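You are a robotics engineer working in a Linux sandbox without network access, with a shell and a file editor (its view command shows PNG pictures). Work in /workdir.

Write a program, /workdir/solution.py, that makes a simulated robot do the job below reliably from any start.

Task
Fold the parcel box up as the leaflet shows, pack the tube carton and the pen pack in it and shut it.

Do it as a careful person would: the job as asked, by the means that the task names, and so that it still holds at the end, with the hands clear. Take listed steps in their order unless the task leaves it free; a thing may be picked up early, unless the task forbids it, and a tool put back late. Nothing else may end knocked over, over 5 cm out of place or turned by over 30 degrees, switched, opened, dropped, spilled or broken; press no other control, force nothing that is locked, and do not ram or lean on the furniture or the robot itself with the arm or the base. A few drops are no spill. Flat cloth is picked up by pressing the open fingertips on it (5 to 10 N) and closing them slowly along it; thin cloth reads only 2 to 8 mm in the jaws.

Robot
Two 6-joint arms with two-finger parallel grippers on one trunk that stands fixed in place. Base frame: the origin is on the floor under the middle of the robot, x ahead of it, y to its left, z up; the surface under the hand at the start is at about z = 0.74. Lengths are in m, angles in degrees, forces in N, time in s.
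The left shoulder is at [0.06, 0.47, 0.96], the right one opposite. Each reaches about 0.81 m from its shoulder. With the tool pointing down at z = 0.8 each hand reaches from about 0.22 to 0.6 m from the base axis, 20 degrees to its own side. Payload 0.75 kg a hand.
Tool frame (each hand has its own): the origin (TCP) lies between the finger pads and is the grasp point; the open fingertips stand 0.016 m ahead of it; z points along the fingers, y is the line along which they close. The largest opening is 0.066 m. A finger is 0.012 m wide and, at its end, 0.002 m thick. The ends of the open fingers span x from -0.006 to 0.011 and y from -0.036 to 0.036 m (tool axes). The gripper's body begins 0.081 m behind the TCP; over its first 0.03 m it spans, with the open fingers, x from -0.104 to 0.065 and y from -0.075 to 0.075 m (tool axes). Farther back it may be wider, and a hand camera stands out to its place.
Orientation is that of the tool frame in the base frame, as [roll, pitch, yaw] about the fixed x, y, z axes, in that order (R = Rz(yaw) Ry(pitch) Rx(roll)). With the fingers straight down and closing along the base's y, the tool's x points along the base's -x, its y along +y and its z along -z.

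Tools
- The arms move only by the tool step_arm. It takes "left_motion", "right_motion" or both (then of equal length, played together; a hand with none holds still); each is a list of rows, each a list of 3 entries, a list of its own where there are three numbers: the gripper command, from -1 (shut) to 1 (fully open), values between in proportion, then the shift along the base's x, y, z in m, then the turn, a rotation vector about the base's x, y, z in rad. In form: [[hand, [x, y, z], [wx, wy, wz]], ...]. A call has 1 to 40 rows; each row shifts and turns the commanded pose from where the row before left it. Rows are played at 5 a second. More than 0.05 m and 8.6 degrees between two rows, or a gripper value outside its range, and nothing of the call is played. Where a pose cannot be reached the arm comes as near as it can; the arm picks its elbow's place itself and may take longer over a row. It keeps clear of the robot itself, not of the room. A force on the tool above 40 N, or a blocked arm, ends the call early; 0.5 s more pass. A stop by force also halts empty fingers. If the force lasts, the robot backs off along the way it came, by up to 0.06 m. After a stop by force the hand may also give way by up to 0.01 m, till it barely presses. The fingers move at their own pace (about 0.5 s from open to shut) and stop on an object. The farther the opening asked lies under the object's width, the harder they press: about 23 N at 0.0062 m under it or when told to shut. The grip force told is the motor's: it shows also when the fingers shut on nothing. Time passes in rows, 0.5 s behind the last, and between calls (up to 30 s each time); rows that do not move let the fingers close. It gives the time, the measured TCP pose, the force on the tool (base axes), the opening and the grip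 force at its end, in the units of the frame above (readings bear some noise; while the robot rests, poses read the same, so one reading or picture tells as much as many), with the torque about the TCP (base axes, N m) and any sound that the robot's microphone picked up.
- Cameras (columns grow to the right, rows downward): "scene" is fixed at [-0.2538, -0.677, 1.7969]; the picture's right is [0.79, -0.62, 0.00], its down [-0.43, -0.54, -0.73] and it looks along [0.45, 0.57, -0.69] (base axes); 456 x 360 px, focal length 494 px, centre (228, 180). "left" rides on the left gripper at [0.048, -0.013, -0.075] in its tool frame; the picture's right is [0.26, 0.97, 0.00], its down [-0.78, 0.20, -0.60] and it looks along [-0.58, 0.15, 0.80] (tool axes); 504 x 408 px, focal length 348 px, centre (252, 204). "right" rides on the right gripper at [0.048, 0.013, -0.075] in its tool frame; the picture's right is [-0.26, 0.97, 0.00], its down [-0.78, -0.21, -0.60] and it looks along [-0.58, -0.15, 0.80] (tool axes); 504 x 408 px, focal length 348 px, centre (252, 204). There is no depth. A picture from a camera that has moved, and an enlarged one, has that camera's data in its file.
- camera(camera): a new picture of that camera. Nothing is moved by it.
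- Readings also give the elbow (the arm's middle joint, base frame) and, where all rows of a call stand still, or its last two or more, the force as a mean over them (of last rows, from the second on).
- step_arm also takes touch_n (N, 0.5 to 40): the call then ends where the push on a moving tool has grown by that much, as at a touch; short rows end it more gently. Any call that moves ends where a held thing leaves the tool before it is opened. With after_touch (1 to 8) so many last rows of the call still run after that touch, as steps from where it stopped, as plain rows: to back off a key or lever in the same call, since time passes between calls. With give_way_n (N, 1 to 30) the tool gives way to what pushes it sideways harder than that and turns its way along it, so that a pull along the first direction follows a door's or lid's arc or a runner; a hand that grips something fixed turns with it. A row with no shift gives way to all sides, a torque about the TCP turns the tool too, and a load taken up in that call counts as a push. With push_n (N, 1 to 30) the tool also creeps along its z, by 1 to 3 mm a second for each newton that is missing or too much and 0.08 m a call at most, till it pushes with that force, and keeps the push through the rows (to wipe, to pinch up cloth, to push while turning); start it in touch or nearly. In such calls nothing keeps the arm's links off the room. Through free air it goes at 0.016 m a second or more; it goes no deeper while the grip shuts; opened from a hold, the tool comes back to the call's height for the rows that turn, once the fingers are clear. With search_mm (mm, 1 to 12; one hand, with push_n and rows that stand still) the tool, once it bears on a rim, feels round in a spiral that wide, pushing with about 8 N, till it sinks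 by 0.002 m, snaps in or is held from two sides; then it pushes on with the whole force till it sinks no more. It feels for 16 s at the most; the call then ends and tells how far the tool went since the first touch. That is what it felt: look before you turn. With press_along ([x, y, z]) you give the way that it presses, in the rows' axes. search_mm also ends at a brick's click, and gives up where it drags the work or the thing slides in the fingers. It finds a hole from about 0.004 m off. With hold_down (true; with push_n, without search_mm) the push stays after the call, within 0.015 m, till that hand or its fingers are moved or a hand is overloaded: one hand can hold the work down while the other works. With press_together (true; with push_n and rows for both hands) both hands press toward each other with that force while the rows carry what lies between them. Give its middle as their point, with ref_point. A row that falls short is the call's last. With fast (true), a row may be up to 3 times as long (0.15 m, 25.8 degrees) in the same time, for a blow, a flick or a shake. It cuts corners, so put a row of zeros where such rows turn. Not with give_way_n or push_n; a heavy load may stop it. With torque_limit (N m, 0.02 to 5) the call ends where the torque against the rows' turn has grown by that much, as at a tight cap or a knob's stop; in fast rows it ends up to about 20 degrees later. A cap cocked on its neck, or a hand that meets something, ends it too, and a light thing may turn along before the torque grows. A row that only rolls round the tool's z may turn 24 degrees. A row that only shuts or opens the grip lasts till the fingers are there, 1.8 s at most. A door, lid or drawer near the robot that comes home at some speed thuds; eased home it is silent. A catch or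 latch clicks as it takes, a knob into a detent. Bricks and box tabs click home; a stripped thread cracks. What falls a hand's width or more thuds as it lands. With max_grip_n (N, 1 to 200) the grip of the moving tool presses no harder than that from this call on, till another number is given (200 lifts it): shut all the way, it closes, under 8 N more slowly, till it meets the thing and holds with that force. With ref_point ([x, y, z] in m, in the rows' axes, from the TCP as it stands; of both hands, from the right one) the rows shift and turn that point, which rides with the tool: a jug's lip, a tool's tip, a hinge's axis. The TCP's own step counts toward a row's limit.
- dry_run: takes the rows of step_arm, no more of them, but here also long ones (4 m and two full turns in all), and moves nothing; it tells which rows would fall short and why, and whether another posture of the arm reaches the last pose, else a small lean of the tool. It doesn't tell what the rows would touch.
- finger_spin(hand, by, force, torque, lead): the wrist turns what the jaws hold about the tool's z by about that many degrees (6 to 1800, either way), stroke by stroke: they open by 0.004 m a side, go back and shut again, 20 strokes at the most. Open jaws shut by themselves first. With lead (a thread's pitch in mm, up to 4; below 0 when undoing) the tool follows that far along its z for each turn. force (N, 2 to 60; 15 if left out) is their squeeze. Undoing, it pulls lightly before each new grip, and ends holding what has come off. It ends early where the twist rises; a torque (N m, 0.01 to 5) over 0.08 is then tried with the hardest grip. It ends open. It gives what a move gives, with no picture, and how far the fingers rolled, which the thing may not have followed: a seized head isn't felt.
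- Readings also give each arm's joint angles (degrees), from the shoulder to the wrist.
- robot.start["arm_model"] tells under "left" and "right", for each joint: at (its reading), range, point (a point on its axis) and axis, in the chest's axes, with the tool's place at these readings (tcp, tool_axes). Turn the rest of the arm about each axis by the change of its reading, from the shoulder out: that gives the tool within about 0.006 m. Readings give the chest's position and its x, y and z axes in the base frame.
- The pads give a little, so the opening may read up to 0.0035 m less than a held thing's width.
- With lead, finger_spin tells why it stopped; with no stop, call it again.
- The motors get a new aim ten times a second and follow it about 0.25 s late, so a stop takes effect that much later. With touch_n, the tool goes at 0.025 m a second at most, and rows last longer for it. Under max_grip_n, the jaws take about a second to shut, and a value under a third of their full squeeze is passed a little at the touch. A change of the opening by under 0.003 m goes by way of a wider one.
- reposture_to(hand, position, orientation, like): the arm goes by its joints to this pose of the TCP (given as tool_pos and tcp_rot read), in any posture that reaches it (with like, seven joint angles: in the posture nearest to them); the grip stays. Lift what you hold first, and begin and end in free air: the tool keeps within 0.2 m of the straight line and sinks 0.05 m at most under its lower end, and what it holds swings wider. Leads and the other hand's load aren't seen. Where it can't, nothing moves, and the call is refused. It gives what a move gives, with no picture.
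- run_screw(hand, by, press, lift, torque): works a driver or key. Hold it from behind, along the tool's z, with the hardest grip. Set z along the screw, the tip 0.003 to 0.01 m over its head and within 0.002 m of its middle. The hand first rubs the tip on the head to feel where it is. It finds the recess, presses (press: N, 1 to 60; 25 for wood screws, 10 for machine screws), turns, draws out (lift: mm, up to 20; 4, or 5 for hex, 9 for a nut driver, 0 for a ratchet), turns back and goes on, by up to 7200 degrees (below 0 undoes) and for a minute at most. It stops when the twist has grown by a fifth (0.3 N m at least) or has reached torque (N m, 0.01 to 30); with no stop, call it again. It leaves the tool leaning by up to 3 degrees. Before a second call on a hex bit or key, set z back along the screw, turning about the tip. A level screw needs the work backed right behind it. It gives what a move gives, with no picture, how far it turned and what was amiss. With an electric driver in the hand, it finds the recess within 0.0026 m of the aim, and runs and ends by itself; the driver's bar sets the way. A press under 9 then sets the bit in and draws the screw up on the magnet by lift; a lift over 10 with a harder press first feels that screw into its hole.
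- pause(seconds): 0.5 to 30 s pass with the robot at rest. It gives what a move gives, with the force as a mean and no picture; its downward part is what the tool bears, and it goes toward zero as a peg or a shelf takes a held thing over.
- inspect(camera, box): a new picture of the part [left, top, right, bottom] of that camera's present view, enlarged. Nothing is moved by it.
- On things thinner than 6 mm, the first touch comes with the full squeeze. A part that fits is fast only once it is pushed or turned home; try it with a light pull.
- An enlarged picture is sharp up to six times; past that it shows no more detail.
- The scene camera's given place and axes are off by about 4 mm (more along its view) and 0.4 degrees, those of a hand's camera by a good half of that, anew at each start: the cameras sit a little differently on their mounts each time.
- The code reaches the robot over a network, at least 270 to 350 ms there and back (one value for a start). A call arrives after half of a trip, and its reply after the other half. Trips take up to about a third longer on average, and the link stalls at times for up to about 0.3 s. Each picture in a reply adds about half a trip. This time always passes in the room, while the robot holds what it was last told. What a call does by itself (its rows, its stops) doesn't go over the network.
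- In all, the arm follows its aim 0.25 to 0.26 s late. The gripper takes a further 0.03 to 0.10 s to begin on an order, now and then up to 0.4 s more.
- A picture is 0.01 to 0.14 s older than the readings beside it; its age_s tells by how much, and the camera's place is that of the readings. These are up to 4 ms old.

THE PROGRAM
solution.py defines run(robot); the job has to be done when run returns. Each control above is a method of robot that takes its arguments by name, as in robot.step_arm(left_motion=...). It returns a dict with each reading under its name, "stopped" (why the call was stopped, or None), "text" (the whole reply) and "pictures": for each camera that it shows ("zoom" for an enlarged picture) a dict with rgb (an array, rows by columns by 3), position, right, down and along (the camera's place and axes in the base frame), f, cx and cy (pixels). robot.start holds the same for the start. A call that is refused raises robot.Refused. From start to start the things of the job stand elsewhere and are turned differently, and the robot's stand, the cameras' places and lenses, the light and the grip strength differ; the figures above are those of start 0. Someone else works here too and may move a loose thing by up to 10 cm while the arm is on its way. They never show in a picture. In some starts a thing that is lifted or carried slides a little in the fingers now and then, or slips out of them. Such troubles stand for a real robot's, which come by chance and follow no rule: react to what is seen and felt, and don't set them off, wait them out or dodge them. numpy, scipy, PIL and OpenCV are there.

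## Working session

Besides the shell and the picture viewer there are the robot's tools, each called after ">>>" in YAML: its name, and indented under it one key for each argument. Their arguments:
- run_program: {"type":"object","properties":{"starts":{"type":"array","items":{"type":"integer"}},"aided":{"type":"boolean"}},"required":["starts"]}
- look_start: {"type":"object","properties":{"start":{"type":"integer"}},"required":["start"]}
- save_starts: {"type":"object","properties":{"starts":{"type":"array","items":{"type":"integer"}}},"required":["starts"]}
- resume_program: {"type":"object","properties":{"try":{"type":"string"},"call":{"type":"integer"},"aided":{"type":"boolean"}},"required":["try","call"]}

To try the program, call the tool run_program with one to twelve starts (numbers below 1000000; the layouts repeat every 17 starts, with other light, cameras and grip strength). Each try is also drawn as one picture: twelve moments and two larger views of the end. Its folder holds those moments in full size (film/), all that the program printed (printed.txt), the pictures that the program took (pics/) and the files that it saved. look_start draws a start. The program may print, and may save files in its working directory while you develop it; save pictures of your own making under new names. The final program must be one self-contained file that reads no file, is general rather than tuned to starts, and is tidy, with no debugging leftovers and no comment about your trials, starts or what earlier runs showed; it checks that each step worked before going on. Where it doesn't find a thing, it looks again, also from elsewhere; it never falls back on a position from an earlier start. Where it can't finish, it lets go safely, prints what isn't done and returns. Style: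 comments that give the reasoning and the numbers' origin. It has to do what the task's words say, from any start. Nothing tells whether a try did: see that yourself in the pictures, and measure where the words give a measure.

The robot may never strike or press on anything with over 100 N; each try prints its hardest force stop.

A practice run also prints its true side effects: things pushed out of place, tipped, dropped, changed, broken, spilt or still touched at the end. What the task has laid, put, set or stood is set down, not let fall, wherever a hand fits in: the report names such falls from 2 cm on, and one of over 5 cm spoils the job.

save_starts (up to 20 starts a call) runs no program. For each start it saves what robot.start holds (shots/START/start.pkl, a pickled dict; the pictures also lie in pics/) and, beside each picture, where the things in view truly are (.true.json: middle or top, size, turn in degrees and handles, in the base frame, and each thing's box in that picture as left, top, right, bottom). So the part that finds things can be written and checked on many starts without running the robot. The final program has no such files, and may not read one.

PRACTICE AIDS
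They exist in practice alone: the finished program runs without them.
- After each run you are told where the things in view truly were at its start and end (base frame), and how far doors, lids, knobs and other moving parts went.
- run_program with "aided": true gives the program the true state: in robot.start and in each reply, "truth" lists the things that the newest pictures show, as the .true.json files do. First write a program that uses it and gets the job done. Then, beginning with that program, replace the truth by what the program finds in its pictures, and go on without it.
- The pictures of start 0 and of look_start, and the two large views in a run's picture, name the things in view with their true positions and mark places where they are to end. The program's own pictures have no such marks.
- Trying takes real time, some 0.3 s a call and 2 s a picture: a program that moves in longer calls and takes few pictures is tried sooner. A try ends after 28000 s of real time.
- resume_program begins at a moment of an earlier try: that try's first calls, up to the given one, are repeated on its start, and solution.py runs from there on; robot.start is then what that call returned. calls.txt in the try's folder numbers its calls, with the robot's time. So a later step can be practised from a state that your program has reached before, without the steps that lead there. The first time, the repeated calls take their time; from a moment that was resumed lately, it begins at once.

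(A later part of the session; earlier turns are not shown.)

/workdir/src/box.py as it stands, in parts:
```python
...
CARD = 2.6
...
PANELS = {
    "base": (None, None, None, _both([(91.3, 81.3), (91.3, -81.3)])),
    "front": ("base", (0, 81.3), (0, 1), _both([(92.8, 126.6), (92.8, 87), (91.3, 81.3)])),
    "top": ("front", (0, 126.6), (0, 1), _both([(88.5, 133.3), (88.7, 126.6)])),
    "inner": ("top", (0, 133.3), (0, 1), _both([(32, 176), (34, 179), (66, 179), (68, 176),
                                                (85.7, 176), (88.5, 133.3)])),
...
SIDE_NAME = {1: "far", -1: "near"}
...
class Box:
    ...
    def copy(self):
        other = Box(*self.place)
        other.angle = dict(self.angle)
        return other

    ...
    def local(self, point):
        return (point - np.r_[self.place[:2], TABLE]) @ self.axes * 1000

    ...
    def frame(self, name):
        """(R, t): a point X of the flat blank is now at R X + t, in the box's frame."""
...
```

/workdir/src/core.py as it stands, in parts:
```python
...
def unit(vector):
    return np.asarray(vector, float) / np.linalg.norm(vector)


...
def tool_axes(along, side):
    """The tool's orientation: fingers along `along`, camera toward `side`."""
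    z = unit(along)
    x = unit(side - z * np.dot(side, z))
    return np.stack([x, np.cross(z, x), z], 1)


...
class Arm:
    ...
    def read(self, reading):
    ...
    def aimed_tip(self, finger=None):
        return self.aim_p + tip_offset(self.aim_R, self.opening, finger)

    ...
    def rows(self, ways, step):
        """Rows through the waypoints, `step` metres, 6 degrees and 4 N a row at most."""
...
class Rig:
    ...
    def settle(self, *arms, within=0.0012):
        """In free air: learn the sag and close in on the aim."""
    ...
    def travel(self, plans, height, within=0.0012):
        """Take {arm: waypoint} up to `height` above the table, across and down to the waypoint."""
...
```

```bash
cd /workdir && cat src/core.py src/box.py src/dev.py
```

```text
import math

import cv2
import numpy as np
from scipy.spatial.transform import Rotation

TABLE = 0.74
UP = np.array([0.0, 0.0, 1.0])


class Trouble(Exception):
    """A step did not work; the message says which."""


def turn(vector):
    return Rotation.from_rotvec(vector).as_matrix()


def turn_vector(matrix):
    return Rotation.from_matrix(matrix).as_rotvec()


def unit(vector):
    return np.asarray(vector, float) / np.linalg.norm(vector)


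def sin(degrees):
    return math.sin(math.radians(degrees))


def cos(degrees):
    return math.cos(math.radians(degrees))


def tool_axes(along, side):
    """The tool's orientation: fingers along `along`, camera toward `side`."""
    z = unit(along)
    x = unit(side - z * np.dot(side, z))
    return np.stack([x, np.cross(z, x), z], 1)


# ---------------------------------------------------------------------------
# The arms
# ---------------------------------------------------------------------------

# Link lengths as in robot.start["arm_model"]. The upper arm has a 60 mm dog-leg.
UPPER_ARM, DOG_LEG, FOREARM, WRIST_TO_TCP = 0.30594, math.atan2(0.06, 0.3), 0.300, 0.1997
SHOULDER = {"left": np.array([0.06, 0.47, 0.96]), "right": np.array([0.06, -0.47, 0.96])}
JOINT_RANGE = np.radians([[-173, 173], [-102, 68], [4, 176], [-173, 173], [-103, 124], [-173, 173]])
WRIST_TO_TOOL = np.array([[0, 0, 1.0], [0, 1, 0], [-1, 0, 0]])
TIP = 0.016         # the fingertips stand this far ahead of the TCP
WIDEST = 0.066
# Measured on the arms: how far each joint trails its aim through friction, and
# its stiffness in N m/rad.
DEAD_BAND = np.radians([0.15, 0.7, 0.45, 0.2, 0.35, 0.3])
STIFFNESS = np.array([73.0, 200, 220, 60, 120, 20])


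def rot_x(a):
    c, s = math.cos(a), math.sin(a)
    return np.array([[1, 0, 0], [0, c, -s], [0, s, c]])


def rot_y(a):
    c, s = math.cos(a), math.sin(a)
    return np.array([[c, 0, s], [0, 1, 0], [-s, 0, c]])


def rot_z(a):
    c, s = math.cos(a), math.sin(a)
    return np.array([[c, -s, 0], [s, c, 0], [0, 0, 1]])


def forward(name, q, jacobian=False):
    """TCP position and orientation (and the Jacobian) for six joint angles."""
    waist = rot_z(q[0])
    elbow = SHOULDER[name] + waist @ rot_y(q[1] + DOG_LEG) @ [0, 0, UPPER_ARM]
    fore = waist @ rot_y(q[1] + q[2] - math.pi / 2)
    wrist = elbow + fore[:, 0] * FOREARM
    rolled = fore @ rot_x(q[3])
    R = rolled @ rot_y(q[4]) @ rot_x(q[5]) @ WRIST_TO_TOOL
    p = wrist + R[:, 2] * WRIST_TO_TCP
    if not jacobian:
        return p, R
    axes = np.array([UP, waist[:, 1], waist[:, 1], fore[:, 0], rolled[:, 1], R[:, 2]])
    pivots = np.array([SHOULDER[name], SHOULDER[name], elbow, wrist, wrist, wrist])
    return np.vstack([np.cross(axes, p - pivots).T, axes.T])


def inverse(name, p, R):
    """Joint angles for a TCP pose, elbow up and wrist bent down; None if out of range."""
    d = p - R[:, 2] * WRIST_TO_TCP - SHOULDER[name]
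    out, reach = math.hypot(d[0], d[1]), np.linalg.norm(d)
    if not 0.15 < reach < UPPER_ARM + FOREARM - 0.002:
        return None
    upper = math.atan2(out, d[2]) - math.acos(
        (UPPER_ARM ** 2 + reach ** 2 - FOREARM ** 2) / (2 * UPPER_ARM * reach))
    waist = math.atan2(d[1], d[0])
    pitch = math.atan2(UPPER_ARM * math.cos(upper) - d[2], out - UPPER_ARM * math.sin(upper))
    M = (rot_z(waist) @ rot_y(pitch)).T @ R @ WRIST_TO_TOOL.T
    q = np.array([waist, upper - DOG_LEG, pitch + math.pi / 2 - upper + DOG_LEG,
                  math.atan2(M[1, 0], -M[2, 0]), math.acos(np.clip(M[0, 0], -1, 1)),
                  math.atan2(M[0, 1], M[0, 2])])
    return q if ((JOINT_RANGE[:, 0] < q) & (q < JOINT_RANGE[:, 1])).all() else None


class Way:
    """A waypoint; what is left out stays as it was.

    `point` is where the middle between the fingertips goes or, with `finger`
    (a direction), the inner edge of the fingertip on that side. `push` is the
    force that the hand is to exert there.
    """

    def __init__(self, point=None, R=None, opening=None, push=None, finger=None, rows=None):
        self.point, self.R, self.opening = point, R, opening
        self.push, self.finger, self.rows = push, finger, rows


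def tip_offset(R, opening, finger):
    """From the TCP to the fingertip that a Way names, in the base frame."""
    side = 0 if finger is None else np.sign(R[:, 1] @ finger)
    return R @ [0, side * max(opening, 0) / 2, TIP]


class Arm:
    """One arm: turns wanted true poses and forces into rows for step_arm.

    Three things stand between command and fingertip. The joints read a little
    wrong (`offsets`, found with the hand camera). They sag (`sag`, learned
    whenever the hand rests in free air). And they trail and give like springs
    with friction, which is added to the command beforehand; that is also how
    the hand is made to push with a given force.
    """

    def __init__(self, name, reading):
        self.name = name
        self.offsets = np.zeros(6)
        self.sag = np.zeros(6)
        self.drag = np.zeros(6)     # the way each joint last moved, -1 to 1
        self.read(reading)
        self.opening = self.sent_opening = self.width
        self.restart()

    def read(self, reading):
        name = self.name
        self.read_p = np.array(reading[name + "_tool_pos"])
        self.read_R = Rotation.from_euler("xyz", reading[name + "_tcp_rot"], degrees=True).as_matrix()
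        q = np.radians(reading[name + "_joint angles"])[[0, 1, 3, 4, 5, 6]]
        self.q = q * [-1, 1, 1, -1, 1, -1] if name == "left" else q     # the left arm reads mirrored
        self.force = np.array(reading[name + "_ft_force"])
        self.width = reading[name + "_grip_width"]
        shift, twist = self.misreading(self.q)
        self.p, self.R = self.read_p + shift, twist @ self.read_R

    def misreading(self, q):
        p, R = forward(self.name, q)
        true_p, true_R = forward(self.name, q + self.offsets)
        return true_p - p, true_R @ R.T

    def restart(self):
        """Take the present pose as aim and command, as the robot does after a stop."""
        self.sent_p, self.sent_R = self.read_p.copy(), self.read_R.copy()
        self.aim_p, self.aim_R, self.push = self.p.copy(), self.R.copy(), np.zeros(3)
        self.want_p, self.want_R, self.want_q = self.read_p.copy(), self.read_R.copy(), self.q.copy()
        self.sag[:] = 0

    def tip(self, finger=None):
        return self.p + tip_offset(self.R, self.width, finger)

    def aimed_tip(self, finger=None):
        return self.aim_p + tip_offset(self.aim_R, self.opening, finger)

    def row(self, p, R, opening, push):
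        q = inverse(self.name, p, R)
        if q is None:
            raise Trouble(f"the {self.name} hand cannot reach {np.round(p, 3)}")
        self.aim_p, self.aim_R, self.opening, self.push = p, R, opening, push
        shift, twist = self.misreading(q)
        self.want_p, self.want_R = p - shift - self.sag[:3], turn(-self.sag[3:]) @ twist.T @ R
        want_q = inverse(self.name, self.want_p, self.want_R)
        if want_q is not None:
            self.drag = np.clip(self.drag + (want_q - self.want_q) / math.radians(0.1), -1, 1)
            self.want_q = want_q
        J = forward(self.name, q, jacobian=True)
        lead = J @ (DEAD_BAND * self.drag + J[:3].T @ push / STIFFNESS)
        sent_p, sent_R = self.want_p + lead[:3], turn(lead[3:]) @ self.want_R
        # The gripper makes steps under 3 mm by way of a wider opening, so they are saved up.
        if abs(opening - self.sent_opening) > 0.0032:
            self.sent_opening = opening
        row = [float(np.clip(2 * self.sent_opening / WIDEST - 1, -1, 1)),
               (sent_p - self.sent_p).tolist(), turn_vector(sent_R @ self.sent_R.T).tolist()]
        self.sent_p, self.sent_R = sent_p, sent_R
        return row

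    def rows(self, ways, step):
        """Rows through the waypoints, `step` metres, 6 degrees and 4 N a row at most."""
        rows = []
        for way in ways:
            R0, opening0, push0 = self.aim_R, self.opening, self.push
            point0 = self.aimed_tip(way.finger)
            point = point0 if way.point is None else np.asarray(way.point, float)
            twist = np.zeros(3) if way.R is None else turn_vector(way.R @ R0.T)
            opening = opening0 if way.opening is None else way.opening
            push = push0 if way.push is None else np.asarray(way.push, float)
            count = way.rows or math.ceil(max(1, np.linalg.norm(point - point0) / step,
                                              np.linalg.norm(twist) / math.radians(6),
                                              np.linalg.norm(push - push0) / 4))
            for part in np.arange(1, count + 1) / count:
                R, now = turn(twist * part) @ R0, opening0 + (opening - opening0) * part
                p = point0 + (point - point0) * part - tip_offset(R, now, way.finger)
                rows.append(self.row(p, R, now, push0 + (push - push0) * part))
        return rows

    def swing(self, way):
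        """Waypoints to `way` along a straight line in joint space, which keeps the wrist in range."""
        opening = self.opening if way.opening is None else way.opening
        goal = way.point - tip_offset(way.R, opening, way.finger)
        q0, q1 = inverse(self.name, self.aim_p, self.aim_R), inverse(self.name, goal, way.R)
        if q0 is None or q1 is None:
            raise Trouble(f"the {self.name} hand cannot reach {np.round(goal, 3)}")
        count = math.ceil(max(1, np.abs(q1 - q0).max() / 0.1))
        ways = []
        for part in np.arange(1, count + 1) / count:
            p, R = forward(self.name, q0 + (q1 - q0) * part)
            p[2] = max(p[2], min(self.aim_p[2], goal[2]))
            ways.append(Way(p + R[:, 2] * TIP, R, opening))
        return ways

    def learn_sag(self):
        self.sag = np.r_[self.read_p - self.want_p, turn_vector(self.read_R @ self.want_R.T)]


class Rig:
    """Both arms."""

    def __init__(self, robot):
        self.robot = robot
        self.arms = {name: Arm(name, robot.start) for name in SHOULDER}
        self.reply = robot.start

    def move(self, plans, step=0.03):
        """Play {arm: waypoints} together. Raises Trouble if the robot stops the call."""
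        saved = {arm: dict(vars(arm)) for arm in plans}
        try:
            rows = {arm: arm.rows([ways] if isinstance(ways, Way) else ways, step)
                    for arm, ways in plans.items()}
        except Trouble:
            for arm in plans:
                vars(arm).update(saved[arm])
            raise
        count = max(map(len, rows.values()))
        for own in rows.values():
            own += [[own[-1][0], [0, 0, 0], [0, 0, 0]]] * (count - len(own))
        for first in range(0, count, 40):
            self.reply = self.robot.step_arm(**{arm.name + "_motion": own[first:first + 40]
                                                for arm, own in rows.items()})
            for arm in self.arms.values():
                arm.read(self.reply)
            if self.reply["stopped"]:
                for arm in self.arms.values():
                    arm.restart()
                raise Trouble(self.reply["stopped"])

    def settle(self, *arms, within=0.0012):
        """In free air: learn the sag and close in on the aim."""
        for _ in range(3):
            for arm in arms:
                arm.learn_sag()
            off = [arm for arm in arms
                   if np.linalg.norm(arm.tip() - arm.aimed_tip()) > within
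                   or np.linalg.norm(turn_vector(arm.R @ arm.aim_R.T)) > 0.025]
            if not off:
                return
            self.move({arm: Way(rows=2) for arm in off})
            arms = off

    def travel(self, plans, height, within=0.0012):
        """Take {arm: waypoint} up to `height` above the table, across and down to the waypoint."""
        moves = {}
        for arm, way in plans.items():
            saved = dict(vars(arm))
            start = arm.aimed_tip()
            ways = [Way(push=np.zeros(3))] if arm.push.any() else []
            if start[2] < TABLE + height:
                ways.append(Way(np.r_[start[:2], TABLE + height]))
            try:
                arm.rows(ways, 0.03)
                above = np.r_[way.point[:2], max(way.point[2], TABLE + height)]
                ways += arm.swing(Way(above, way.R, way.opening, finger=way.finger))
            finally:
                vars(arm).update(saved)
            moves[arm] = ways + [Way(way.point, finger=way.finger)]
        self.move(moves)
        self.settle(*plans, within=within)

    def picture(self, camera, box=None):
        reply = (self.robot.camera(camera=camera) if box is None
                 else self.robot.inspect(camera=camera, box=[int(round(x)) for x in box]))
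        return next(iter(reply["pictures"].values()))


# ---------------------------------------------------------------------------
# The box
# ---------------------------------------------------------------------------

# The blank as measured in the cameras' pictures, in mm, in its own frame: the
# origin is on the table under the middle of the base, v points to the front
# wall and u to the side wall that is farther from the robot. Each panel has its
# parent, a point on its crease, the way it sticks out, and its outline.
CARD = 2.6


def _both(half):
    return half + [(-u, v) for u, v in reversed(half)]


PANELS = {
    "base": (None, None, None, _both([(91.3, 81.3), (91.3, -81.3)])),
    "front": ("base", (0, 81.3), (0, 1), _both([(92.8, 126.6), (92.8, 87), (91.3, 81.3)])),
    "top": ("front", (0, 126.6), (0, 1), _both([(88.5, 133.3), (88.7, 126.6)])),
    "inner": ("top", (0, 133.3), (0, 1), _both([(32, 176), (34, 179), (66, 179), (68, 176),
                                                (85.7, 176), (88.5, 133.3)])),
    "back": ("base", (0, -81.3), (0, -1), _both([(91.2, -81.3), (91.2, -127.5)])),
    "lid": ("back", (0, -127.5), (0, -1), _both([(86.8, -127.5), (86.8, -279.5)])),
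    "flap": ("lid", (0, -279.5), (0, -1), _both([(81.8, -279.5), (70.3, -316)])),
}
SIDE_NAME = {1: "far", -1: "near"}
for _s, _name in SIDE_NAME.items():
    for _part, _parent, _crease, _out, _outline in (
            ("side", "base", (91.3, 0), (1, 0), [(91.3, 78.5), (136.2, 78.5), (136.2, -79), (91.3, -79)]),
            ("front ear", _name + " side", (0, 78.5), (0, 1),
             [(94.5, 136.3), (124.3, 136.3), (134.5, 116.6), (134.5, 78.5), (94.5, 78.5)]),
            ("back ear", _name + " side", (0, -79), (0, -1),
             [(94.4, -79), (134.3, -79), (134.3, -111), (124.3, -130.7), (94.4, -130.7)]),
            ("wing", "lid", (86.8, 0), (1, 0),
             [(86.8, -133.5), (93.5, -135), (101.5, -140.5), (109, -148), (116.5, -159.5),
              (123.5, -173.7), (123.5, -258.7), (86.8, -272.6)])):
        PANELS[f"{_name} {_part}"] = (_parent, (_s * _crease[0], _crease[1]), (_s * _out[0], _out[1]),
                                      [(_s * u, v) for u, v in _outline][::_s])


class Box:
    """Where the blank lies and how far each crease is folded, in degrees."""

    def __init__(self, x, y, heading):
        self.place = np.array([x, y, heading], float)   # heading: direction of v, in rad
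        self.angle = {name: 0.0 for name in PANELS}

    def copy(self):
        other = Box(*self.place)
        other.angle = dict(self.angle)
        return other

    @property
    def flip(self):
        """1 if the front wall points to the robot's left, else -1; the work is then mirrored."""
        return 1 if math.sin(self.place[2]) > 0 else -1

    @property
    def axes(self):
        c, s = math.cos(self.place[2]), math.sin(self.place[2])
        return np.array([[s * self.flip, c, 0], [-c * self.flip, s, 0], [0, 0, 1]])

    def at(self, u, v, z):
        return np.r_[self.place[:2], TABLE] + self.axes @ [u, v, z] / 1000

    def along(self, u, v, z):
        return self.axes @ np.array([u, v, z], float)

    def local(self, point):
        return (point - np.r_[self.place[:2], TABLE]) @ self.axes * 1000

    def hand(self, lean_u, lean_v, camera):
        """Fingers down, the hand leaning toward +u and +v by so many degrees, its camera toward (u, v)."""
        up = self.along(math.tan(math.radians(lean_u)), math.tan(math.radians(lean_v)), 1)
        return tool_axes(-up, self.along(*camera, 0))

    def frame(self, name):
        """(R, t): a point X of the flat blank is now at R X + t, in the box's frame."""
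        parent, crease, out, _ = PANELS[name]
        if parent is None:
            return np.eye(3), np.zeros(3)
        R0, t0 = self.frame(parent)
        pivot = np.array([*crease, CARD / 2])
        a = math.radians(self.angle[name])
        R = rot_x(a * out[1]) if out[1] else rot_y(-a * out[0])
        return R0 @ R, R0 @ (pivot - R @ pivot) + t0

    def on(self, name, u, v, z=CARD / 2):
        """Where a point of the flat blank is now, in the base frame."""
        R, t = self.frame(name)
        return self.at(*(R @ [u, v, z] + t))


import pickle
np.set_printoptions(precision=1,suppress=True,linewidth=200)
LOG=[]
SH_={'near side':'NS','far side':'FS','near front ear':'NFE','far front ear':'FFE','near back ear':'NBE','far back ear':'FBE','front':'FW','top':'WT','inner':'IW','back':'BW','lid':'LID','near wing':'NW','far wing':'FaW','flap':'FL'}
def truth_box(reply,box=None):
    T={t['name']:t for t in reply.get('truth') or []}
    if 'parcel box' in T:
        t=T['parcel box']; place=[*t['centre'][:2],math.radians(t['yaw']-90)]
        if box is None: box=Box(*place)
        box.place=np.array(place)
    far,near=('left','right') if box.flip>0 else ('right','left')
    M={'front wall':'front','wall top':'top','inner wall':'inner','back wall':'back','lid':'lid','lid flap':'flap'}
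    for a,b in((far,'far'),(near,'near')): M.update({a+' side':b+' side',a+' front ear':b+' front ear',a+' back ear':b+' back ear',a+' lid wing':b+' wing'})
    for k,n in M.items():
        if 'parcel box '+k in T: box.angle[n]=T['parcel box '+k]['now']
    return box
def state(box): return ' '.join(f"{SH_[n]}={a:.0f}" for n,a in box.angle.items() if abs(a)>1.5)+f" @{box.place[0]:.3f},{box.place[1]:.3f},{math.degrees(box.place[2]):.0f}"
class Spy:
    def __init__(s,robot): s.robot=robot; s.start=robot.start; s.Refused=robot.Refused; s.last=robot.start; s.n=0; s.tag=''
    def __getattr__(s,k):
        f=getattr(s.robot,k)
        def g(**kw):
            r=f(**kw); s.n+=1
            if 'time' in r and 'left_tool_pos' in r: s.last=r
            e=dict(call=k,n=s.n,tag=s.tag,read={a:b for a,b in s.last.items() if a not in('pictures','truth')},truth=r.get('truth'),text=r['text'][:600])
            if k in('camera','inspect'): e.update(cam=kw['camera'],pic=list(r['pictures'].values())[0])
            if 'click' in r['text'] or 'thud' in r['text'] or 'crack' in r['text']:
                i=max(r['text'].find(w) for w in('click','thud','crack')); print('SOUND',s.n,r['text'][max(0,i-40):i+40].replace('\n',' '))
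            LOG.append(e); return r
        return g
def save(): pickle.dump(LOG,open('log.pkl','wb'))
def snap(job,tag='',w=130):
    p=job.rig.robot.start['pictures'].get('scene') if job.rig.robot.start.get('pictures') else None
    if p is None or p['f']>900: p=getattr(job,'scene0',None) or job.rig.picture('scene')
    job.scene0=p
    d=job.box.at(0,-30,40)-np.array(p['position']); z=d@p['along']; u=p['cx']+p['f']*(d@p['right'])/z; v=p['cy']+p['f']*(d@p['down'])/z
    job.rig.robot.tag=tag; job.rig.picture('scene',[u-w/2,v-w*.395,u+w/2,v+w*.395])
def tell(job,tag,*arms):
    b=truth_box(job.rig.reply,job.box.copy())
    print(job.rig.robot.n,tag,state(b),*[f"{a.name[0]} {b.local(a.tip())} F{a.force@b.axes} w{a.width*1e3:.1f}" for a in arms])
```

```bash
cd /workdir && cat dev/e11.py dev/e12.py dev/x1.py dev/mont.py dev/vis.py dev/top.py
```

```text
def run(robot):
  b=setup(robot)
  try:
    W,B=BW(b); V=20
    def arc(a,r,o=1.3): a=math.radians(a); return W(-(91.3+r*math.cos(a)+o*math.sin(a)),V,3+r*math.sin(a)-o*math.cos(a))
    T=[(8,0,7,20,35),(8,0,7,23,35),(4,0,7,20,35)]
    tip=lambda:(B.T@(b.L.at(pt)-W(0,0,0))*1e3); H=(-40,-30)
    for k,(tilt,side,Fz,Fin,top) in enumerate(T):
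        W,B=BW(b)
        R=B@Rx(side)@lean(180,tilt,90); w=0.06; sg=np.sign(-(B@lean(180,8,90))[2,1]); pt=np.array([0,(w/2+0.001)*sg,TIP])
        b.go(right=W_(W(20,-50,20),lean(-90,45),TP,-1) if k==0 else W_(F=[0,0,-18]),left=[W_(F=[0,0,0]),W_(W(-148,V,40),R,pt,grip(w)),W_(W(-146,V,10),pt=pt)],free=k==0); b.L.learn(); b.settle('left')
        if k==0: b.settle('right');b.go(right=[W_(W(20,-50,10),pt=TP),W_(F=[0,0,-18])],speed=0.004)
        if ang(b,'RS')>=3.5: break
        b.go(left=[W_(W(-140,V,2),pt=pt),W_(F=[0,0,-Fz])],speed=0.003)
        b.go(left=[W_(F=B@[Fz*.8,0,-Fz]),W_(W(-137,V,2),pt=pt),W_(F=B@[max(Fin,Fz*1.2),0,-Fz],n=4)],right=[W_(n=3),W_(F=B@[-Fin*.6,0,-18],n=4)],speed=0.003)
        s=f'{T[k][:4]} {tip()[[0,2]]} R{B.T@b.Rt.f}'
        rad=lambda a:B@[Fin*math.cos(math.radians(a)),0,0]
        b.go(left=[W_(F=rad(0),n=4)])
        for a in range(10,70,5):
            b.go(left=[W_(arc(a,45.5),pt=pt,F=rad(a*.5),n=4)])
            if tip()[0]>-91.3-45*math.cos(math.radians(a))+12: s+=' slip';break
            s+=f" {ang(b,'RS'):.0f}{(B.T@b.L.f).round().astype(int)}"
            if ang(b,'RS')>=top-2:
                s+=' OK';p=tip();b.go(left=W_(W(p[0]-8,V,p[2]-3),pt=pt,F=[0,0,0],n=8),right=W_(F=[0,0,-18],n=8));break
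        print(s,tr(b.r))
    else: return
    W,B=BW(b);print('res',tr(b.r))
    b.go(left=[W_(W(-142,V,2),pt=pt),W_(F=[0,0,-3]),W_(W(-135,V,2),pt=pt),W_(F=B@[10,0,-3]),W_(F=B@[10,0,0])]+[W_(arc(a,44.5-a/12)-[0,0,.005],pt=pt,F=B@[10-a/6,0,0]) for a in(15,20,30,40,50,60)],speed=0.002);st(b,'left',pt,'60')
    if ang(b,'RS')<30: return
    cur=60;s=''
    for top in(60,90,110,130,150,170,178):
        b.go(left=[W_(arc(a,34),pt=pt) for a in list(range(cur,top,10))+[top]],speed=0.006);s+=f"{ang(b,'RS')}({(B.T@b.L.f)[[0,2]]})->"
        cur=max(20,top-80)
        b.go(left=[W_(arc(a,34),pt=pt) for a in range(top,cur-1,-10)]+[W_(W(-140,V,15),pt=pt)],speed=0.01);s+=f"{ang(b,'RS')},"
        b.r=robot.pause(seconds=5);s+=f"{ang(b,'RS')} | "
    b.r=robot.pause(seconds=20);print(s,tr(b.r)[:30])
  finally: b.save()
def run(robot):
  b=Rig(robot); b.L.dq=np.radians([-.45,-.1,.1,1.5,-.2,.7])
  try:
    b.r=robot.pause(seconds=0.5)
    W,B=BW(b); V=20
    def arc(a,r,o=1.3): a=math.radians(a); return W(-(91.3+r*math.cos(a)+o*math.sin(a)),V,3+r*math.sin(a)-o*math.cos(a))
    R=B@lean(180,8,90); w=0.06; sg=np.sign(-R[2,1]); pt=np.array([0,(w/2+0.001)*sg,TIP]);b.L.g=grip(w)
    b.go(left=W_(W(-146,V,14),R,pt),free=True);b.settle('left')
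    b.go(left=[W_(W(-142,V,2),pt=pt),W_(F=[0,0,-3]),W_(W(-136,V,2),pt=pt),W_(F=B@[8,0,-3]),W_(F=B@[10,0,0])]+[W_(arc(a,45)-[0,0,.004],pt=pt,F=B@[10-a/15,0,0]) for a in(15,20,30,40,50,60)],speed=0.002);st(b,'left',pt,'60')
    b.go(left=[W_(arc(80,36),pt=pt,F=B@[4,0,0])],speed=0.002);st(b,'left',pt,'80')
    b.pic('scene');b.go(left=W_())
    if not ang(b,'RS')>50: b.pic('left');b.go(left=W_())
    cur=80;s=''
    for top in(90,105,115,125,135,145,160):
        b.go(left=[W_(arc(a,33),pt=pt,F=B@[4*math.sin(math.radians(a)),0,4*math.cos(math.radians(a))]) for a in list(range(cur,top,10))+[top]],speed=0.005);s+=f"{ang(b,'RS')}({(B.T@b.L.f)[[0,2]]})->"
        cur=top-50
        b.go(left=[W_(arc(a,33),pt=pt,F=[0,0,0]) for a in range(top,cur-1,-10)],speed=0.01);s+=f"{ang(b,'RS')},"
        b.r=robot.pause(seconds=8);s+=f"{ang(b,'RS')} {ang(b,'RFE')}| "
    b.go(left=W_(W(-125,V,30),pt=pt));s+=str(ang(b,'RS'));b.r=robot.pause(seconds=30);b.pic('left');print(s,tr(b.r)[:30])
  finally: b.save()
np.set_printoptions(precision=1)
def setup(robot):
    b=Rig(robot)
    b.L.dq=np.radians([-.45,-.1,.1,1.5,-.2,.7]); b.Rt.dq=np.radians([.8,-.5,.8,-.4,-1.3,1.0])
    b.go(left=W_([0.25,0.5,1.0],DOWN),right=W_([0.25,-0.42,1.0],DOWN),free=True)
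    b.pic('scene'); b.go(left=W_()); return b
def st(b,h,pt,tag=''):
    a=b.a[h];o,B=boxframe(b.r)
    print(tag,'tip',B.T@(a.at(pt)-o)*1e3,'err',B.T@(a.at(pt)-a.ap-a.aR@pt)*1e3,'F',B.T@a.f,tr(b.r)[:-7])
def BW(b):
    o,B=boxframe(b.r); return (lambda u,v,z: o+B@np.array([u,v,z])/1e3),B
TP=np.array([0,0,TIP])
def ang(b,n):
    return {SHORT.get(t['name']):t.get('now') for t in b.r['truth']}.get(n,np.nan)
import sys,pickle,numpy as np
from PIL import Image,ImageDraw
def mont(ims,out,cols=3,scale=1,labels=None):
    w=max(i.shape[1] for i in ims);h=max(i.shape[0] for i in ims)
    W=Image.new('RGB',(w*cols,h*((len(ims)+cols-1)//cols)))
    for k,i in enumerate(ims):
        I=Image.fromarray(np.ascontiguousarray(i))
        if labels: ImageDraw.Draw(I).text((3,3),str(labels[k]),fill=(255,0,255))
        W.paste(I,((k%cols)*w,(k//cols)*h))
    if scale!=1: W=W.resize((int(W.width*scale),int(W.height*scale)),Image.LANCZOS)
    W.save(out)
if __name__=='__main__':
    import glob
    d=sorted(glob.glob(f'/workdir/runs/{int(sys.argv[1]):03d}_*'))[0]
    L=pickle.load(open(d+'/log.pkl','rb'))
    L=[e for e in L if 'pic' in e]
    idx=eval(sys.argv[2]) if len(sys.argv)>2 else range(len(L))
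    mont([L[i]['pic']['rgb'] for i in idx],'/workdir/m.png',int(sys.argv[3]) if len(sys.argv)>3 else 3,float(sys.argv[4]) if len(sys.argv)>4 else 1,[f"{i} {L[i]['tag']}" for i in idx])
import cv2
from scipy import ndimage
CARD=0.0026
HALF=[(0,176),(32,176),(34,179),(66,179),(68,176),(85.7,176),(88.5,133.3),(88.7,126.6),(92.8,126.6),(92.8,87),(91.3,81.3),(91.3,78.5),(94.5,78.5),(94.5,136.3),(124.3,136.3),(134.5,116.6),(134.5,78.5),(136.2,78.5),(136.2,-79),(134.3,-79),(134.3,-111),(124.3,-130.7),(94.4,-130.7),(94.4,-79),(91.2,-79),(91.2,-127.5),(86.8,-127.5),(86.8,-133.5),(93.5,-135),(101.5,-140.5),(109,-148),(116.5,-159.5),(123.5,-173.7),(123.5,-258.7),(87,-272.6),(87,-279.5),(81.8,-279.5),(70.3,-316),(0,-316)]
OUTLINE=np.array(HALF+[(-u,v) for u,v in HALF[-2:0:-1]])/1e3   # clockwise
SLOTS=[np.array([(a,72.3),(b,72.3),(b,77),(a,77)])/1e3 for a,b in((32,68.7),(-68.7,-32))]
def edge_samples(polys,step=0.004):
    P=[];N=[]
    for poly in polys:
        for a,b in zip(poly,np.roll(poly,-1,0)):
            L=np.linalg.norm(b-a); t=(b-a)/L
            n=int(L/step)
            if L<0.004: continue
            for k in range(max(n,1)):
                P.append(a+(b-a)*(k+.5)/max(n,1)); N.append([-t[1],t[0]])
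    return np.array(P),np.array(N)
EP,EN=edge_samples([OUTLINE]+SLOTS)
def cam_of(pic):
    R=np.stack([pic['right'],pic['down'],pic['along']],1)
    return np.array(pic['position'],float),Rot.from_matrix(R).as_matrix()
def project(pic,pose,P):
    d=(P-pose[0])@pose[1]
    z=np.maximum(d[...,2],1e-3)
    return np.stack([pic['cx']-.5+pic['f']*d[...,0]/z,pic['cy']-.5+pic['f']*d[...,1]/z],-1)
def bil(img,q):
    return cv2.remap(img,q[...,0].astype(np.float32),q[...,1].astype(np.float32),cv2.INTER_LINEAR,borderMode=cv2.BORDER_REPLICATE)
def tanness(rgb):
    a=rgb.astype(np.float32); return a[...,0]-a[...,2]
def fit_flat(pic,pose,o,B,ranges=(40,40,25,25,15,10,6,4,3,3),prior=(0.01,0.06)):
    f=cv2.GaussianBlur(tanness(pic['rgb']),(0,0),0.8); H,W=f.shape
    dark=(pic['rgb'].max(2)<85).astype(np.uint8)
    big=cv2.dilate(cv2.morphologyEx(dark,cv2.MORPH_OPEN,np.ones((13,13),np.uint8)),np.ones((9,9),np.uint8)).astype(np.float32)
    P=o+np.c_[EP,np.full(len(EP),CARD)]@B.T; N=np.c_[EN,np.zeros(len(EN))]@B.T; T=np.cross(N,[0,0,1])
    # where the side face is hidden the visible edge is the top one, too
    x=np.zeros(6); at=lambda x:(pose[0]+x[:3],Rv(x[3:])@pose[1])
    for rg in ranges:
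        c=at(x); q=project(pic,c,P); t=project(pic,c,P+T*1e-4)-q; t/=np.linalg.norm(t,axis=1)[:,None]+1e-12
        n=np.c_[t[:,1],-t[:,0]]; n*=np.sign(((project(pic,c,P+N*1e-4)-q)*n).sum(1))[:,None]
        s=np.arange(-rg-1,rg+1.1,0.5); Q=q[:,None]+n[:,None]*s[None,:,None]
        v=bil(f,Q); g=v[:,:-4]-v[:,4:]; ss=s[2:-2]
        bad=(bil(big,Q)[:,2:-2]>0)|(Q[:,2:-2,0]<2)|(Q[:,2:-2,0]>W-3)|(Q[:,2:-2,1]<2)|(Q[:,2:-2,1]>H-3)
        g[bad]=0; gs=np.minimum(g,25)+0.1*g; k=(gs*np.exp(-(ss/rg)**2*.7)).argmax(1); i=np.arange(len(k))
        ok=(g[i,k]>10)&(((P-c[0])@c[1][:,2])>0.02)
        kk=np.clip(k[:,None]+np.arange(-3,4),0,len(ss)-1); w=np.maximum(g[i[:,None],kk],0)**2+1e-9; d=(w*ss[kk]).sum(1)/w.sum(1)
        tgt=((q*n).sum(1)+d)[ok]; res=lambda x:(project(pic,at(x),P[ok])*n[ok]).sum(1)-tgt
        pw=np.r_[[1/prior[0]]*3,[1/prior[1]]*3]
        for it in range(5):
            r=res(x); J=np.stack([(res(x+np.eye(6)[j]*1e-5)-r)/1e-5 for j in range(6)],1)
            sg=max(rg/4,0.5); w=1/(1+(r/sg)**2)/(sg*3)**2
            A=J.T@(J*w[:,None])+np.diag(pw**2); x=x-np.linalg.solve(A,J.T@(w*r)+pw**2*x)
    r=res(x)
    return at(x),x,(abs(r)<1).sum(),ok.sum(),np.sqrt(np.diag(np.linalg.inv(A)))
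def draw_flat(pic,pose,o,B,col=(255,0,255),im=None):
    im=pic['rgb'].copy() if im is None else im
    P=o+np.c_[EP,np.full(len(EP),CARD)]@B.T
    for q in project(pic,pose,P):
        if abs(q).max()<2000: cv2.circle(im,(int(round(q[0])),int(round(q[1]))),1,col,-1)
    return im
import pickle,sys,numpy as np,cv2
sys.path.insert(0,'dev')
exec(open('dev/lib0.py').read());exec(open('dev/vis.py').read())
from mont import mont
ims=[];ks=eval(sys.argv[1])
for k in ks:
    s=pickle.load(open(f'shots/{k}/start.pkl','rb'));p=s['pictures']['scene']
    xs=np.arange(0.85,0.05,-0.0025);ys=np.arange(0.7,-0.7,-0.0025)
    X,Y=np.meshgrid(xs,ys,indexing='ij');q=project(p,cam_of(p),np.stack([X,Y,X*0+.74],-1))
    im=cv2.remap(p['rgb'],q[...,0].astype('f'),q[...,1].astype('f'),cv2.INTER_LINEAR)
    for x in np.arange(.1,.85,.1): i=int((0.85-x)/.0025);im[i,::4]=(255,0,0);cv2.putText(im,f'{x:.1f}',(0,i),0,.35,(255,0,0))
    for y in np.arange(-.6,.7,.2): j=int((0.7-y)/.0025);im[::4,j]=(0,0,255) if abs(y)<.01 else (255,0,0)
    ims.append(im)
mont(ims,'m.png',2,1,ks)
```

View /workdir/start0/pics/000_scene.png

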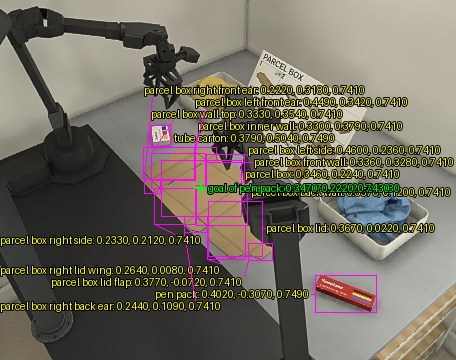

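```bash
cd /workdir
cat >> src/box.py <<'E'
    def arc(self, name, angle, radius, along, gap=0.0):
        """A point `gap` mm off a panel's outer face, were the panel folded to `angle`.

        It lies `radius` from the crease, and at the flat blank's u or v = `along` on it.
        """
        parent, crease, out, _ = PANELS[name]
        R, t = self.frame(parent)
        pivot = np.array([along, crease[1], CARD / 2] if out[1] else [crease[0], along, CARD / 2])
        point = pivot + radius * (np.array([*out, 0]) * cos(angle) + UP * sin(angle))
        return self.at(*(R @ point + t)) - self.normal(name, angle) * (CARD / 2 + gap) / 1000

    def normal(self, name, angle):
        """The way to push a panel that stands at `angle` to fold it farther."""
        parent, _, out, _ = PANELS[name]
        return self.axes @ self.frame(parent)[0] @ (UP * cos(angle) - np.array([*out, 0]) * sin(angle))


E
python3 - <<'E'
s=open('/workdir/src/box.py').read()
s=s.replace("""        return self.at(*(R @ [u, v, z] + t))


    def arc""","""        return self.at(*(R @ [u, v, z] + t))

    def arc""")
open('/workdir/src/box.py','w').write(s)
E
cat > src/fold.py <<'E'
# ---------------------------------------------------------------------------
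# Folding
# ---------------------------------------------------------------------------

NO_PUSH = np.zeros(3)
HOLD_N = 18
PARK = {"left": np.array([0.25, 0.50, 0.98]), "right": np.array([0.25, -0.45, 0.98])}
DOWN = tool_axes(-UP, np.array([-1.0, 0, 0]))


def rest_angle(most):
    """Where a crease comes to rest after it was folded to `most` degrees (measured on the card)."""
    return max(0.69 * most - 14, 0)


class Folder:
    """The moves that fold the blank. One hand holds it down while the other works."""

    def __init__(self, rig, box):
        self.rig, self.box = rig, box

    def hand(self, side):
        """The hand at the front wall's end (1) or at the lid's end (-1) of the blank."""
        return self.rig.arms["left" if side * self.box.flip > 0 else "right"]

    def park(self, *arms):
        self.rig.travel({arm: Way(PARK[arm.name], DOWN) for arm in arms}, 0.12, within=0.02)

    def press(self, arm, u, v):
        """From just above, set the shut fingertips on the card and bear down."""
        self.rig.move({arm: [Way(self.box.at(u, v, CARD + 5)), Way(push=-HOLD_N * UP), Way(rows=2)]}, 0.004)

    def raise_edge(self, arm, holder, name, along, length):
        """Lift a flat panel by friction on its cut edge, till its crease keeps a bend."""
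        box, rig = self.box, self.rig
        inward = box.normal(name, 90)
        out = -inward

        def at(angle, radius):
            return box.arc(name, angle, radius, along) + 0.0017 * UP

        rig.move({arm: [Way(at(0, length + 3), finger=out), Way(push=-7 * UP)]}, 0.003)
        rig.move({arm: [Way(push=6 * inward - 7 * UP), Way(at(0, length), finger=out),
                        Way(push=20 * inward - 7 * UP, rows=4), Way(push=20 * inward, rows=4)],
                  holder: [Way(rows=3), Way(push=-12 * inward - HOLD_N * UP, rows=4)]}, 0.003)
        self.tell("pushed", arm, holder)
        for angle in range(10, 50, 5):
            rig.move({arm: Way(at(angle, length), finger=out, push=20 * cos(angle / 2) * inward, rows=4)})
            self.tell(f"lift {angle}", arm)
            if (arm.tip(out) - at(angle, length)) @ inward > 0.010:
                break
        rig.move({arm: Way(arm.tip(out) + 0.004 * out, finger=out, push=NO_PUSH, rows=5),
                  holder: Way(push=-HOLD_N * UP, rows=5)})
        rig.move({arm: [Way(arm.aimed_tip(out) + 0.01 * UP, finger=out),
                        Way(at(0, length + 12) + 0.025 * UP, finger=out),
                        Way(at(0, length + 10) + 0.012 * UP, finger=out)]}, 0.012)
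        rig.settle(arm)

    def fold_over(self, arm, name, along, length, most):
        """Fold a panel whose edge is off the table to `most` degrees and let it spring back."""
        box, rig = self.box, self.rig
        inward = box.normal(name, 90)
        out = -inward

        def at(angle, radius):
            return box.arc(name, angle, radius, along) + 0.0017 * UP

        ways = [Way(at(0, length + 5), finger=out), Way(push=-3 * UP), Way(at(0, length - 1), finger=out),
                Way(push=8 * inward - 3 * UP), Way(push=10 * inward)]
        ways += [Way(at(angle, length - 1) - 0.004 * UP, finger=out, push=(10 - angle / 15) * inward)
                 for angle in (15, 20, 30, 40, 50, 60)]
        rig.move({arm: ways}, 0.002)
        self.tell("60", arm)
        rig.move({arm: Way(at(80, 0.8 * length), finger=out, push=4 * inward, opening=0.025)}, 0.002)
        self.tell("80", arm)
        radius = 0.73 * length
        rig.move({arm: [Way(at(angle, radius), finger=out, push=4 * box.normal(name, angle))
                        for angle in np.linspace(90, most, 7)] + [Way(rows=2)]}, 0.004)
        self.tell("over", arm)
        box.angle[name] = rest_angle(most - 10)
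        rig.move({arm: [Way(at(angle, radius), finger=out, push=NO_PUSH) for angle in np.linspace(most, 62, 7)]
                       + [Way(at(62, radius) + 0.04 * UP, finger=out)]}, 0.01)

    def fold_side(self, s):
        box, rig = self.box, self.rig
        name = SIDE_NAME[s] + " side"
        arm, holder = self.hand(s), self.hand(-s)
        out = box.along(s, 0, 0)
        along, hold = 10 * s, (-35 * s, -15 * s)
        rig.travel({arm: Way(box.arc(name, 0, 55, along) + 0.012 * UP, box.hand(8 * s, 0, (0, -s)), 0.06, finger=out),
                    holder: Way(box.at(*hold, 16), box.hand(-15 * (s > 0), -35 * s, (-1, 0)), 0)}, 0.08)
        self.press(holder, *hold)
        self.raise_edge(arm, holder, name, along, 45)
        self.tell("raised", arm)
        self.fold_over(arm, name, along, 45, 146)

    def fold_ears(self, end):
        """Fold in both ears at the front (1) or the back (-1)."""
        box, rig = self.box, self.rig
        arm = self.hand(end)
        R = box.hand(0, 30 * end, (-1, 0))
        for s in (-1, 1):
            name = f"{SIDE_NAME[s]} {'front' if end > 0 else 'back'} ear"

            def at(angle):
                gap = np.interp(angle, [0, 90, 145], [12, 3, 6.5])
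                point = box.arc(name, angle, 33, 114 * s, gap)
                return np.r_[point[:2], TABLE + 0.026]

            rig.travel({arm: Way(at(-20), R, 0)}, 0.065, within=0.002)
            rig.move({arm: [Way(at(angle), push=2 * box.normal(name, angle)) for angle in np.linspace(0, 146, 12)]
                           + [Way(rows=2)]}, 0.006)
            self.tell(name, arm)
            box.angle[name] = 85
            rig.move({arm: [Way(at(angle), push=NO_PUSH) for angle in np.linspace(146, 65, 6)]}, 0.012)
            self.tell(name, arm)


E
cat > dev/off.py <<'E'
"""offline reach / clearance check: python3 dev/off.py x y headingdeg 'code using J' files..."""
import sys,numpy as np
from scipy.spatial import cKDTree
def load(files):
    G={}; exec(''.join(open(f'/workdir/src/{f}.py').read() for f in files),G); return G
def boxpts(x0,x1,y0,y1,b0,b1,d=7):
    g=lambda a,b:np.linspace(a,b,max(2,int((b-a)/d)+1))
    P=np.stack(np.meshgrid(g(x0,x1),g(y0,y1),g(b0,b1),indexing='ij'),-1).reshape(-1,3)
    return P[(P==[x0,y0,b0]).any(1)|(P==[x1,y1,b1]).any(1)]
FIN=np.array([(x*min(5+b*.305,27),y,b) for b in np.arange(0,93,4.) for x in(-1,-.5,0,.5,1) for y in(max(0,(b-8)*.11),min(2+b*.445,26))])
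def body(name):
    c=-13 if name=='left' else 13
    return np.vstack([boxpts(-37,20,-77,77,92,120),boxpts(43,66,c-20,c+20,87,110),boxpts(-110,-60,-22,22,115,160),boxpts(-60,43,-22,22,120,150),boxpts(-30,30,-30,30,150,230)])
BODY={n:body(n) for n in('left','right')}
def cloud(arm):
    w=max(arm.opening,0)*500; F=np.vstack([FIN+[0,w,0],(FIN+[0,w,0])*[1,-1,1]]); P=np.vstack([F,BODY[arm.name]])
    return arm.aim_p+((P*[1,1,-1]+[0,0,16])/1e3)@arm.aim_R.T,P[:,2]
def make(G,x,y,h,angles=None,verbose=True,cls='Folder'):
    import cv2
    from scipy.spatial.transform import Rotation
    start={}
    for n in('left','right'):
        p=G['PARK'][n];R=G['DOWN'];q=G['inverse'](n,p,R); q=q*[-1,1,1,-1,1,-1] if n=='left' else q
        start.update({n+'_tool_pos':p,n+'_tcp_rot':Rotation.from_matrix(R).as_euler('xyz',degrees=True),n+'_joint angles':np.degrees(np.insert(q,2,0)),n+'_ft_force':[0,0,0],n+'_grip_width':.066})
    class Rb: pass
    rb=Rb();rb.start=start; rig=G['Rig'](rb); box=G['Box'](x,y,np.radians(h)); box.angle.update(angles or {})
    J=G[cls](rig,box); S=dict(gap=999,low=999,t=0,pan={},reach=0,qm=999); J.S=S
    def panels():
        out={}
        for n,(_,_,_,o) in G['PANELS'].items():
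            R,t=box.frame(n); out[n]=(R,t,np.array(o,np.float32))
        return out
    def move(plans,step=0.03,**kw):
        tr={}
        for arm,ways in plans.items():
            tr[arm]=[]; old=arm.row
            def row(p,R,o,f,arm=arm,old=old): r=old(p,R,o,f); tr[arm].append((p,R,o)); return r
            arm.row=row
            try: arm.rows([ways] if isinstance(ways,G['Way']) else ways,step)
            finally: del arm.row
        n=max(map(len,tr.values())); S['t']+=n*.2+.85*((n+39)//40)
        if verbose:
          PN=panels()
          for i in range(n):
            for arm in tr:
                arm.aim_p,arm.aim_R,arm.opening=tr[arm][min(i,len(tr[arm])-1)]
                q=G['inverse'](arm.name,arm.aim_p,arm.aim_R); S['qm']=min(S['qm'],np.degrees(np.minimum(q-G['JOINT_RANGE'][:,0],G['JOINT_RANGE'][:,1]-q).min()))
                S['reach']=max(S['reach'],np.linalg.norm(arm.aim_p-arm.aim_R[:,2]*G['WRIST_TO_TCP']-G['SHOULDER'][arm.name]))
            C=[cloud(a) for a in rig.arms.values()]
            S['gap']=min(S['gap'],cKDTree(C[0][0]).query(C[1][0])[0].min()*1e3)
            for (P,b),nm in zip(C,'LR'):
                S['low']=min(S['low'],(P[b>60,2].min()-.74)*1e3)
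                L=box.local(P)
                for k,(R,t,o) in PN.items():
                    if abs(R[2,2]-1)<1e-6 and abs(t[2])<1e-6: continue
                    X=(L-t)@R; lo,hi=o.min(0),o.max(0)
                    d=np.linalg.norm(np.c_[np.maximum(0,np.maximum(lo-X[:,:2],X[:,:2]-hi)),np.maximum(0,abs(X[:,2]-1.3)-1.3)],axis=1)
                    j=d.argmin()
                    if d[j]<6 and d[j]<=S['pan'].get(nm+' '+k,(99,))[0]: S['pan'][nm+' '+k]=(round(d[j]),int(b[j]))
        for arm in tr: arm.p,arm.R,arm.width=arm.aim_p,arm.aim_R,max(arm.opening,0)
    rig.move=move; rig.settle=lambda *a,**k:None
    def tell(tag,*a):
        if verbose and not tag.startswith('lift'):
            print(f"{tag:16s} t={S['t']:.0f} gap={S['gap']:.0f} low={S['low']:.0f} reach={S['reach']:.3f} qm={S['qm']:.0f}",S['pan']); S.update(gap=999,low=999,pan={},reach=0,qm=999)
    J.tell=tell; J.look=lambda *a,**k:None; J.snap=lambda *a,**k:None
    return J
E
cat > dev/t.py <<'E'
import sys;sys.path.insert(0,'dev')
from off import *
G=load(['core','box','fold'])
J=make(G,.424,.027,82)
J.fold_side(-1);J.tell('end');J.fold_side(1);J.tell('end');J.fold_ears(1)
E
python3 dev/t.py
```

```text
pushed           t=16 gap=32 low=39 reach=0.558 qm=5 {}
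raised           t=33 gap=30 low=39 reach=0.559 qm=5 {}
60               t=41 gap=27 low=39 reach=0.562 qm=5 {}
80               t=43 gap=28 low=39 reach=0.562 qm=8 {}
over             t=47 gap=3 low=39 reach=0.573 qm=9 {}
end              t=51 gap=3 low=39 reach=0.573 qm=7 {'R near side': (0, 4)}Traceback (most recent call last):
  File "/workdir/dev/t.py", line 5, in <module>
    J.fold_side(-1);J.tell('end');J.fold_side(1);J.tell('end');J.fold_ears(1)
                                  ~~~~~~~~~~~^^^
  File "<string>", line 501, in fold_side
  File "<string>", line 290, in travel
  File "<string>", line 221, in swing
Trouble: the left hand cannot reach [0.543 0.02  0.84 ]
```

```bash
cd /workdir && python3 - <<'E'
s=open('/workdir/src/fold.py').read()
a=s.index("    def fold_side(self, s):"); b=s.index("    def fold_ears")
s=s[:a]+'''    def drag(self, x, y, heading):
        """Slide the blank to a new place under the open fingertips of one hand."""
        box, rig = self.box, self.rig
        goal = box.copy()
        goal.place = np.array([x, y, heading])
        arm = self.hand(1)
        rig.travel({arm: Way(box.at(0, 40, 16), box.hand(0, 0, (-1, 0)), 0.06)}, 0.08)
        rig.move({arm: [Way(box.at(0, 40, CARD + 3)), Way(push=-8 * UP), Way(rows=2)]}, 0.004)
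        self.tell("on", arm)
        friction = 3.5 * unit(goal.at(0, 40, 0) - box.at(0, 40, 0))
        rig.move({arm: [Way(push=friction - 8 * UP), Way(goal.at(0, 40, CARD + 3), goal.hand(0, 0, (-1, 0))),
                        Way(push=-8 * UP, rows=2)]}, 0.008)
        self.tell("dragged", arm)
        rig.move({arm: [Way(push=NO_PUSH), Way(goal.at(0, 40, 30))]}, 0.01)
        box.place = goal.place

    def fold_side(self, s):
        box, rig = self.box, self.rig
        name = SIDE_NAME[s] + " side"
        arm, holder = self.hand(1), self.hand(-1)
        out = box.along(s, 0, 0)
        along, hold = 20, (-35 * s, -10)
        rig.travel({arm: Way(box.arc(name, 0, 55, along) + 0.012 * UP, box.hand(8 * s, 0, (0, -1)), 0.06, finger=out),
                    holder: Way(box.at(*hold, 16), box.hand(0, -42, (-1, 0)), 0)}, 0.08)
        self.press(holder, *hold)
        self.raise_edge(arm, holder, name, along, 45)
        self.tell("raised", arm)
        self.fold_over(arm, name, along, 45, 146)
        rig.move({holder: [Way(push=NO_PUSH), Way(box.at(*hold, 20))]}, 0.01)

'''+s[b:]
open('/workdir/src/fold.py','w').write(s)
E
cat > dev/t.py <<'E'
import sys;sys.path.insert(0,'dev')
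from off import *
G=load(['core','box','fold'])
J=make(G,.42,.08,90)
J.fold_side(-1);J.tell('end');J.drag(.36,.13,np.pi/2);J.fold_side(1);J.tell('end');J.fold_ears(1)
for s in(-1,1):
  print('side',s)
  for x in np.arange(.30,.48,.02):
    r=''
    for y in np.arange(-.04,.27,.02):
        J=make(G,x,y,90,verbose=False)
        try: J.fold_side(s);r+='O'
        except G['Trouble'] as e: r+=str(e)[4]
    print(f'{x:.2f}',r)
E
python3 dev/t.py
```

```text
pushed           t=16 gap=47 low=24 reach=0.562 qm=6 {}
raised           t=33 gap=45 low=24 reach=0.562 qm=6 {}
60               t=41 gap=41 low=24 reach=0.445 qm=16 {}
80               t=44 gap=41 low=24 reach=0.445 qm=20 {}
over             t=48 gap=12 low=24 reach=0.463 qm=21 {}
end              t=53 gap=12 low=24 reach=0.562 qm=6 {'L near side': (0, 4)}
on               t=61 gap=1 low=37 reach=0.508 qm=20 {}
dragged          t=64 gap=1 low=37 reach=0.502 qm=23 {}
pushed           t=82 gap=1 low=24 reach=0.559 qm=11 {}
raised           t=99 gap=35 low=24 reach=0.552 qm=14 {}
60               t=107 gap=28 low=24 reach=0.549 qm=15 {}
80               t=110 gap=28 low=24 reach=0.526 qm=22 {}
over             t=114 gap=14 low=24 reach=0.524 qm=23 {}
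end              t=119 gap=14 low=24 reach=0.537 qm=14 {'L far side': (0, 4)}
near front ear   t=132 gap=15 low=37 reach=0.529 qm=25 {'L near front ear': (0, 20)}
near front ear   t=134 gap=49 low=37 reach=0.289 qm=37 {'L near front ear': (0, 0)}
far front ear    t=144 gap=69 low=37 reach=0.439 qm=32 {'L far front ear': (0, 20)}
far front ear    t=146 gap=69 low=37 reach=0.411 qm=35 {'L far front ear': (0, 0)}
side -1
0.30 lllllllllllllrrr
0.32 OOOOOOOOOOOOrrrr
0.34 OOOOOOOOOOOrrrrr
0.36 OOOOOOOOOOrrrrrr
0.38 OOOOOOOOOOrrrrrr
0.40 OOOOOOOOOrrrrrrr
0.42 OOOOOOOOrrrrrrrr
0.44 OOOOOOOrrrrrrrrr
0.46 OOOOOOrrrrrrrrrr
side 1
0.30 llOOOOOOOOOOOOrr
0.32 lllOOOOOOOOOOrrr
0.34 llllOOOOOOOOOrrr
0.36 lllllOOOOOOOOrrr
0.38 llllllOOOOOOrrrr
0.40 llllllllOOOrrrrr
0.42 lllllllllOOrrrrr
0.44 lllllllllllrrrrr
0.46 lllllllllllllrrr
```

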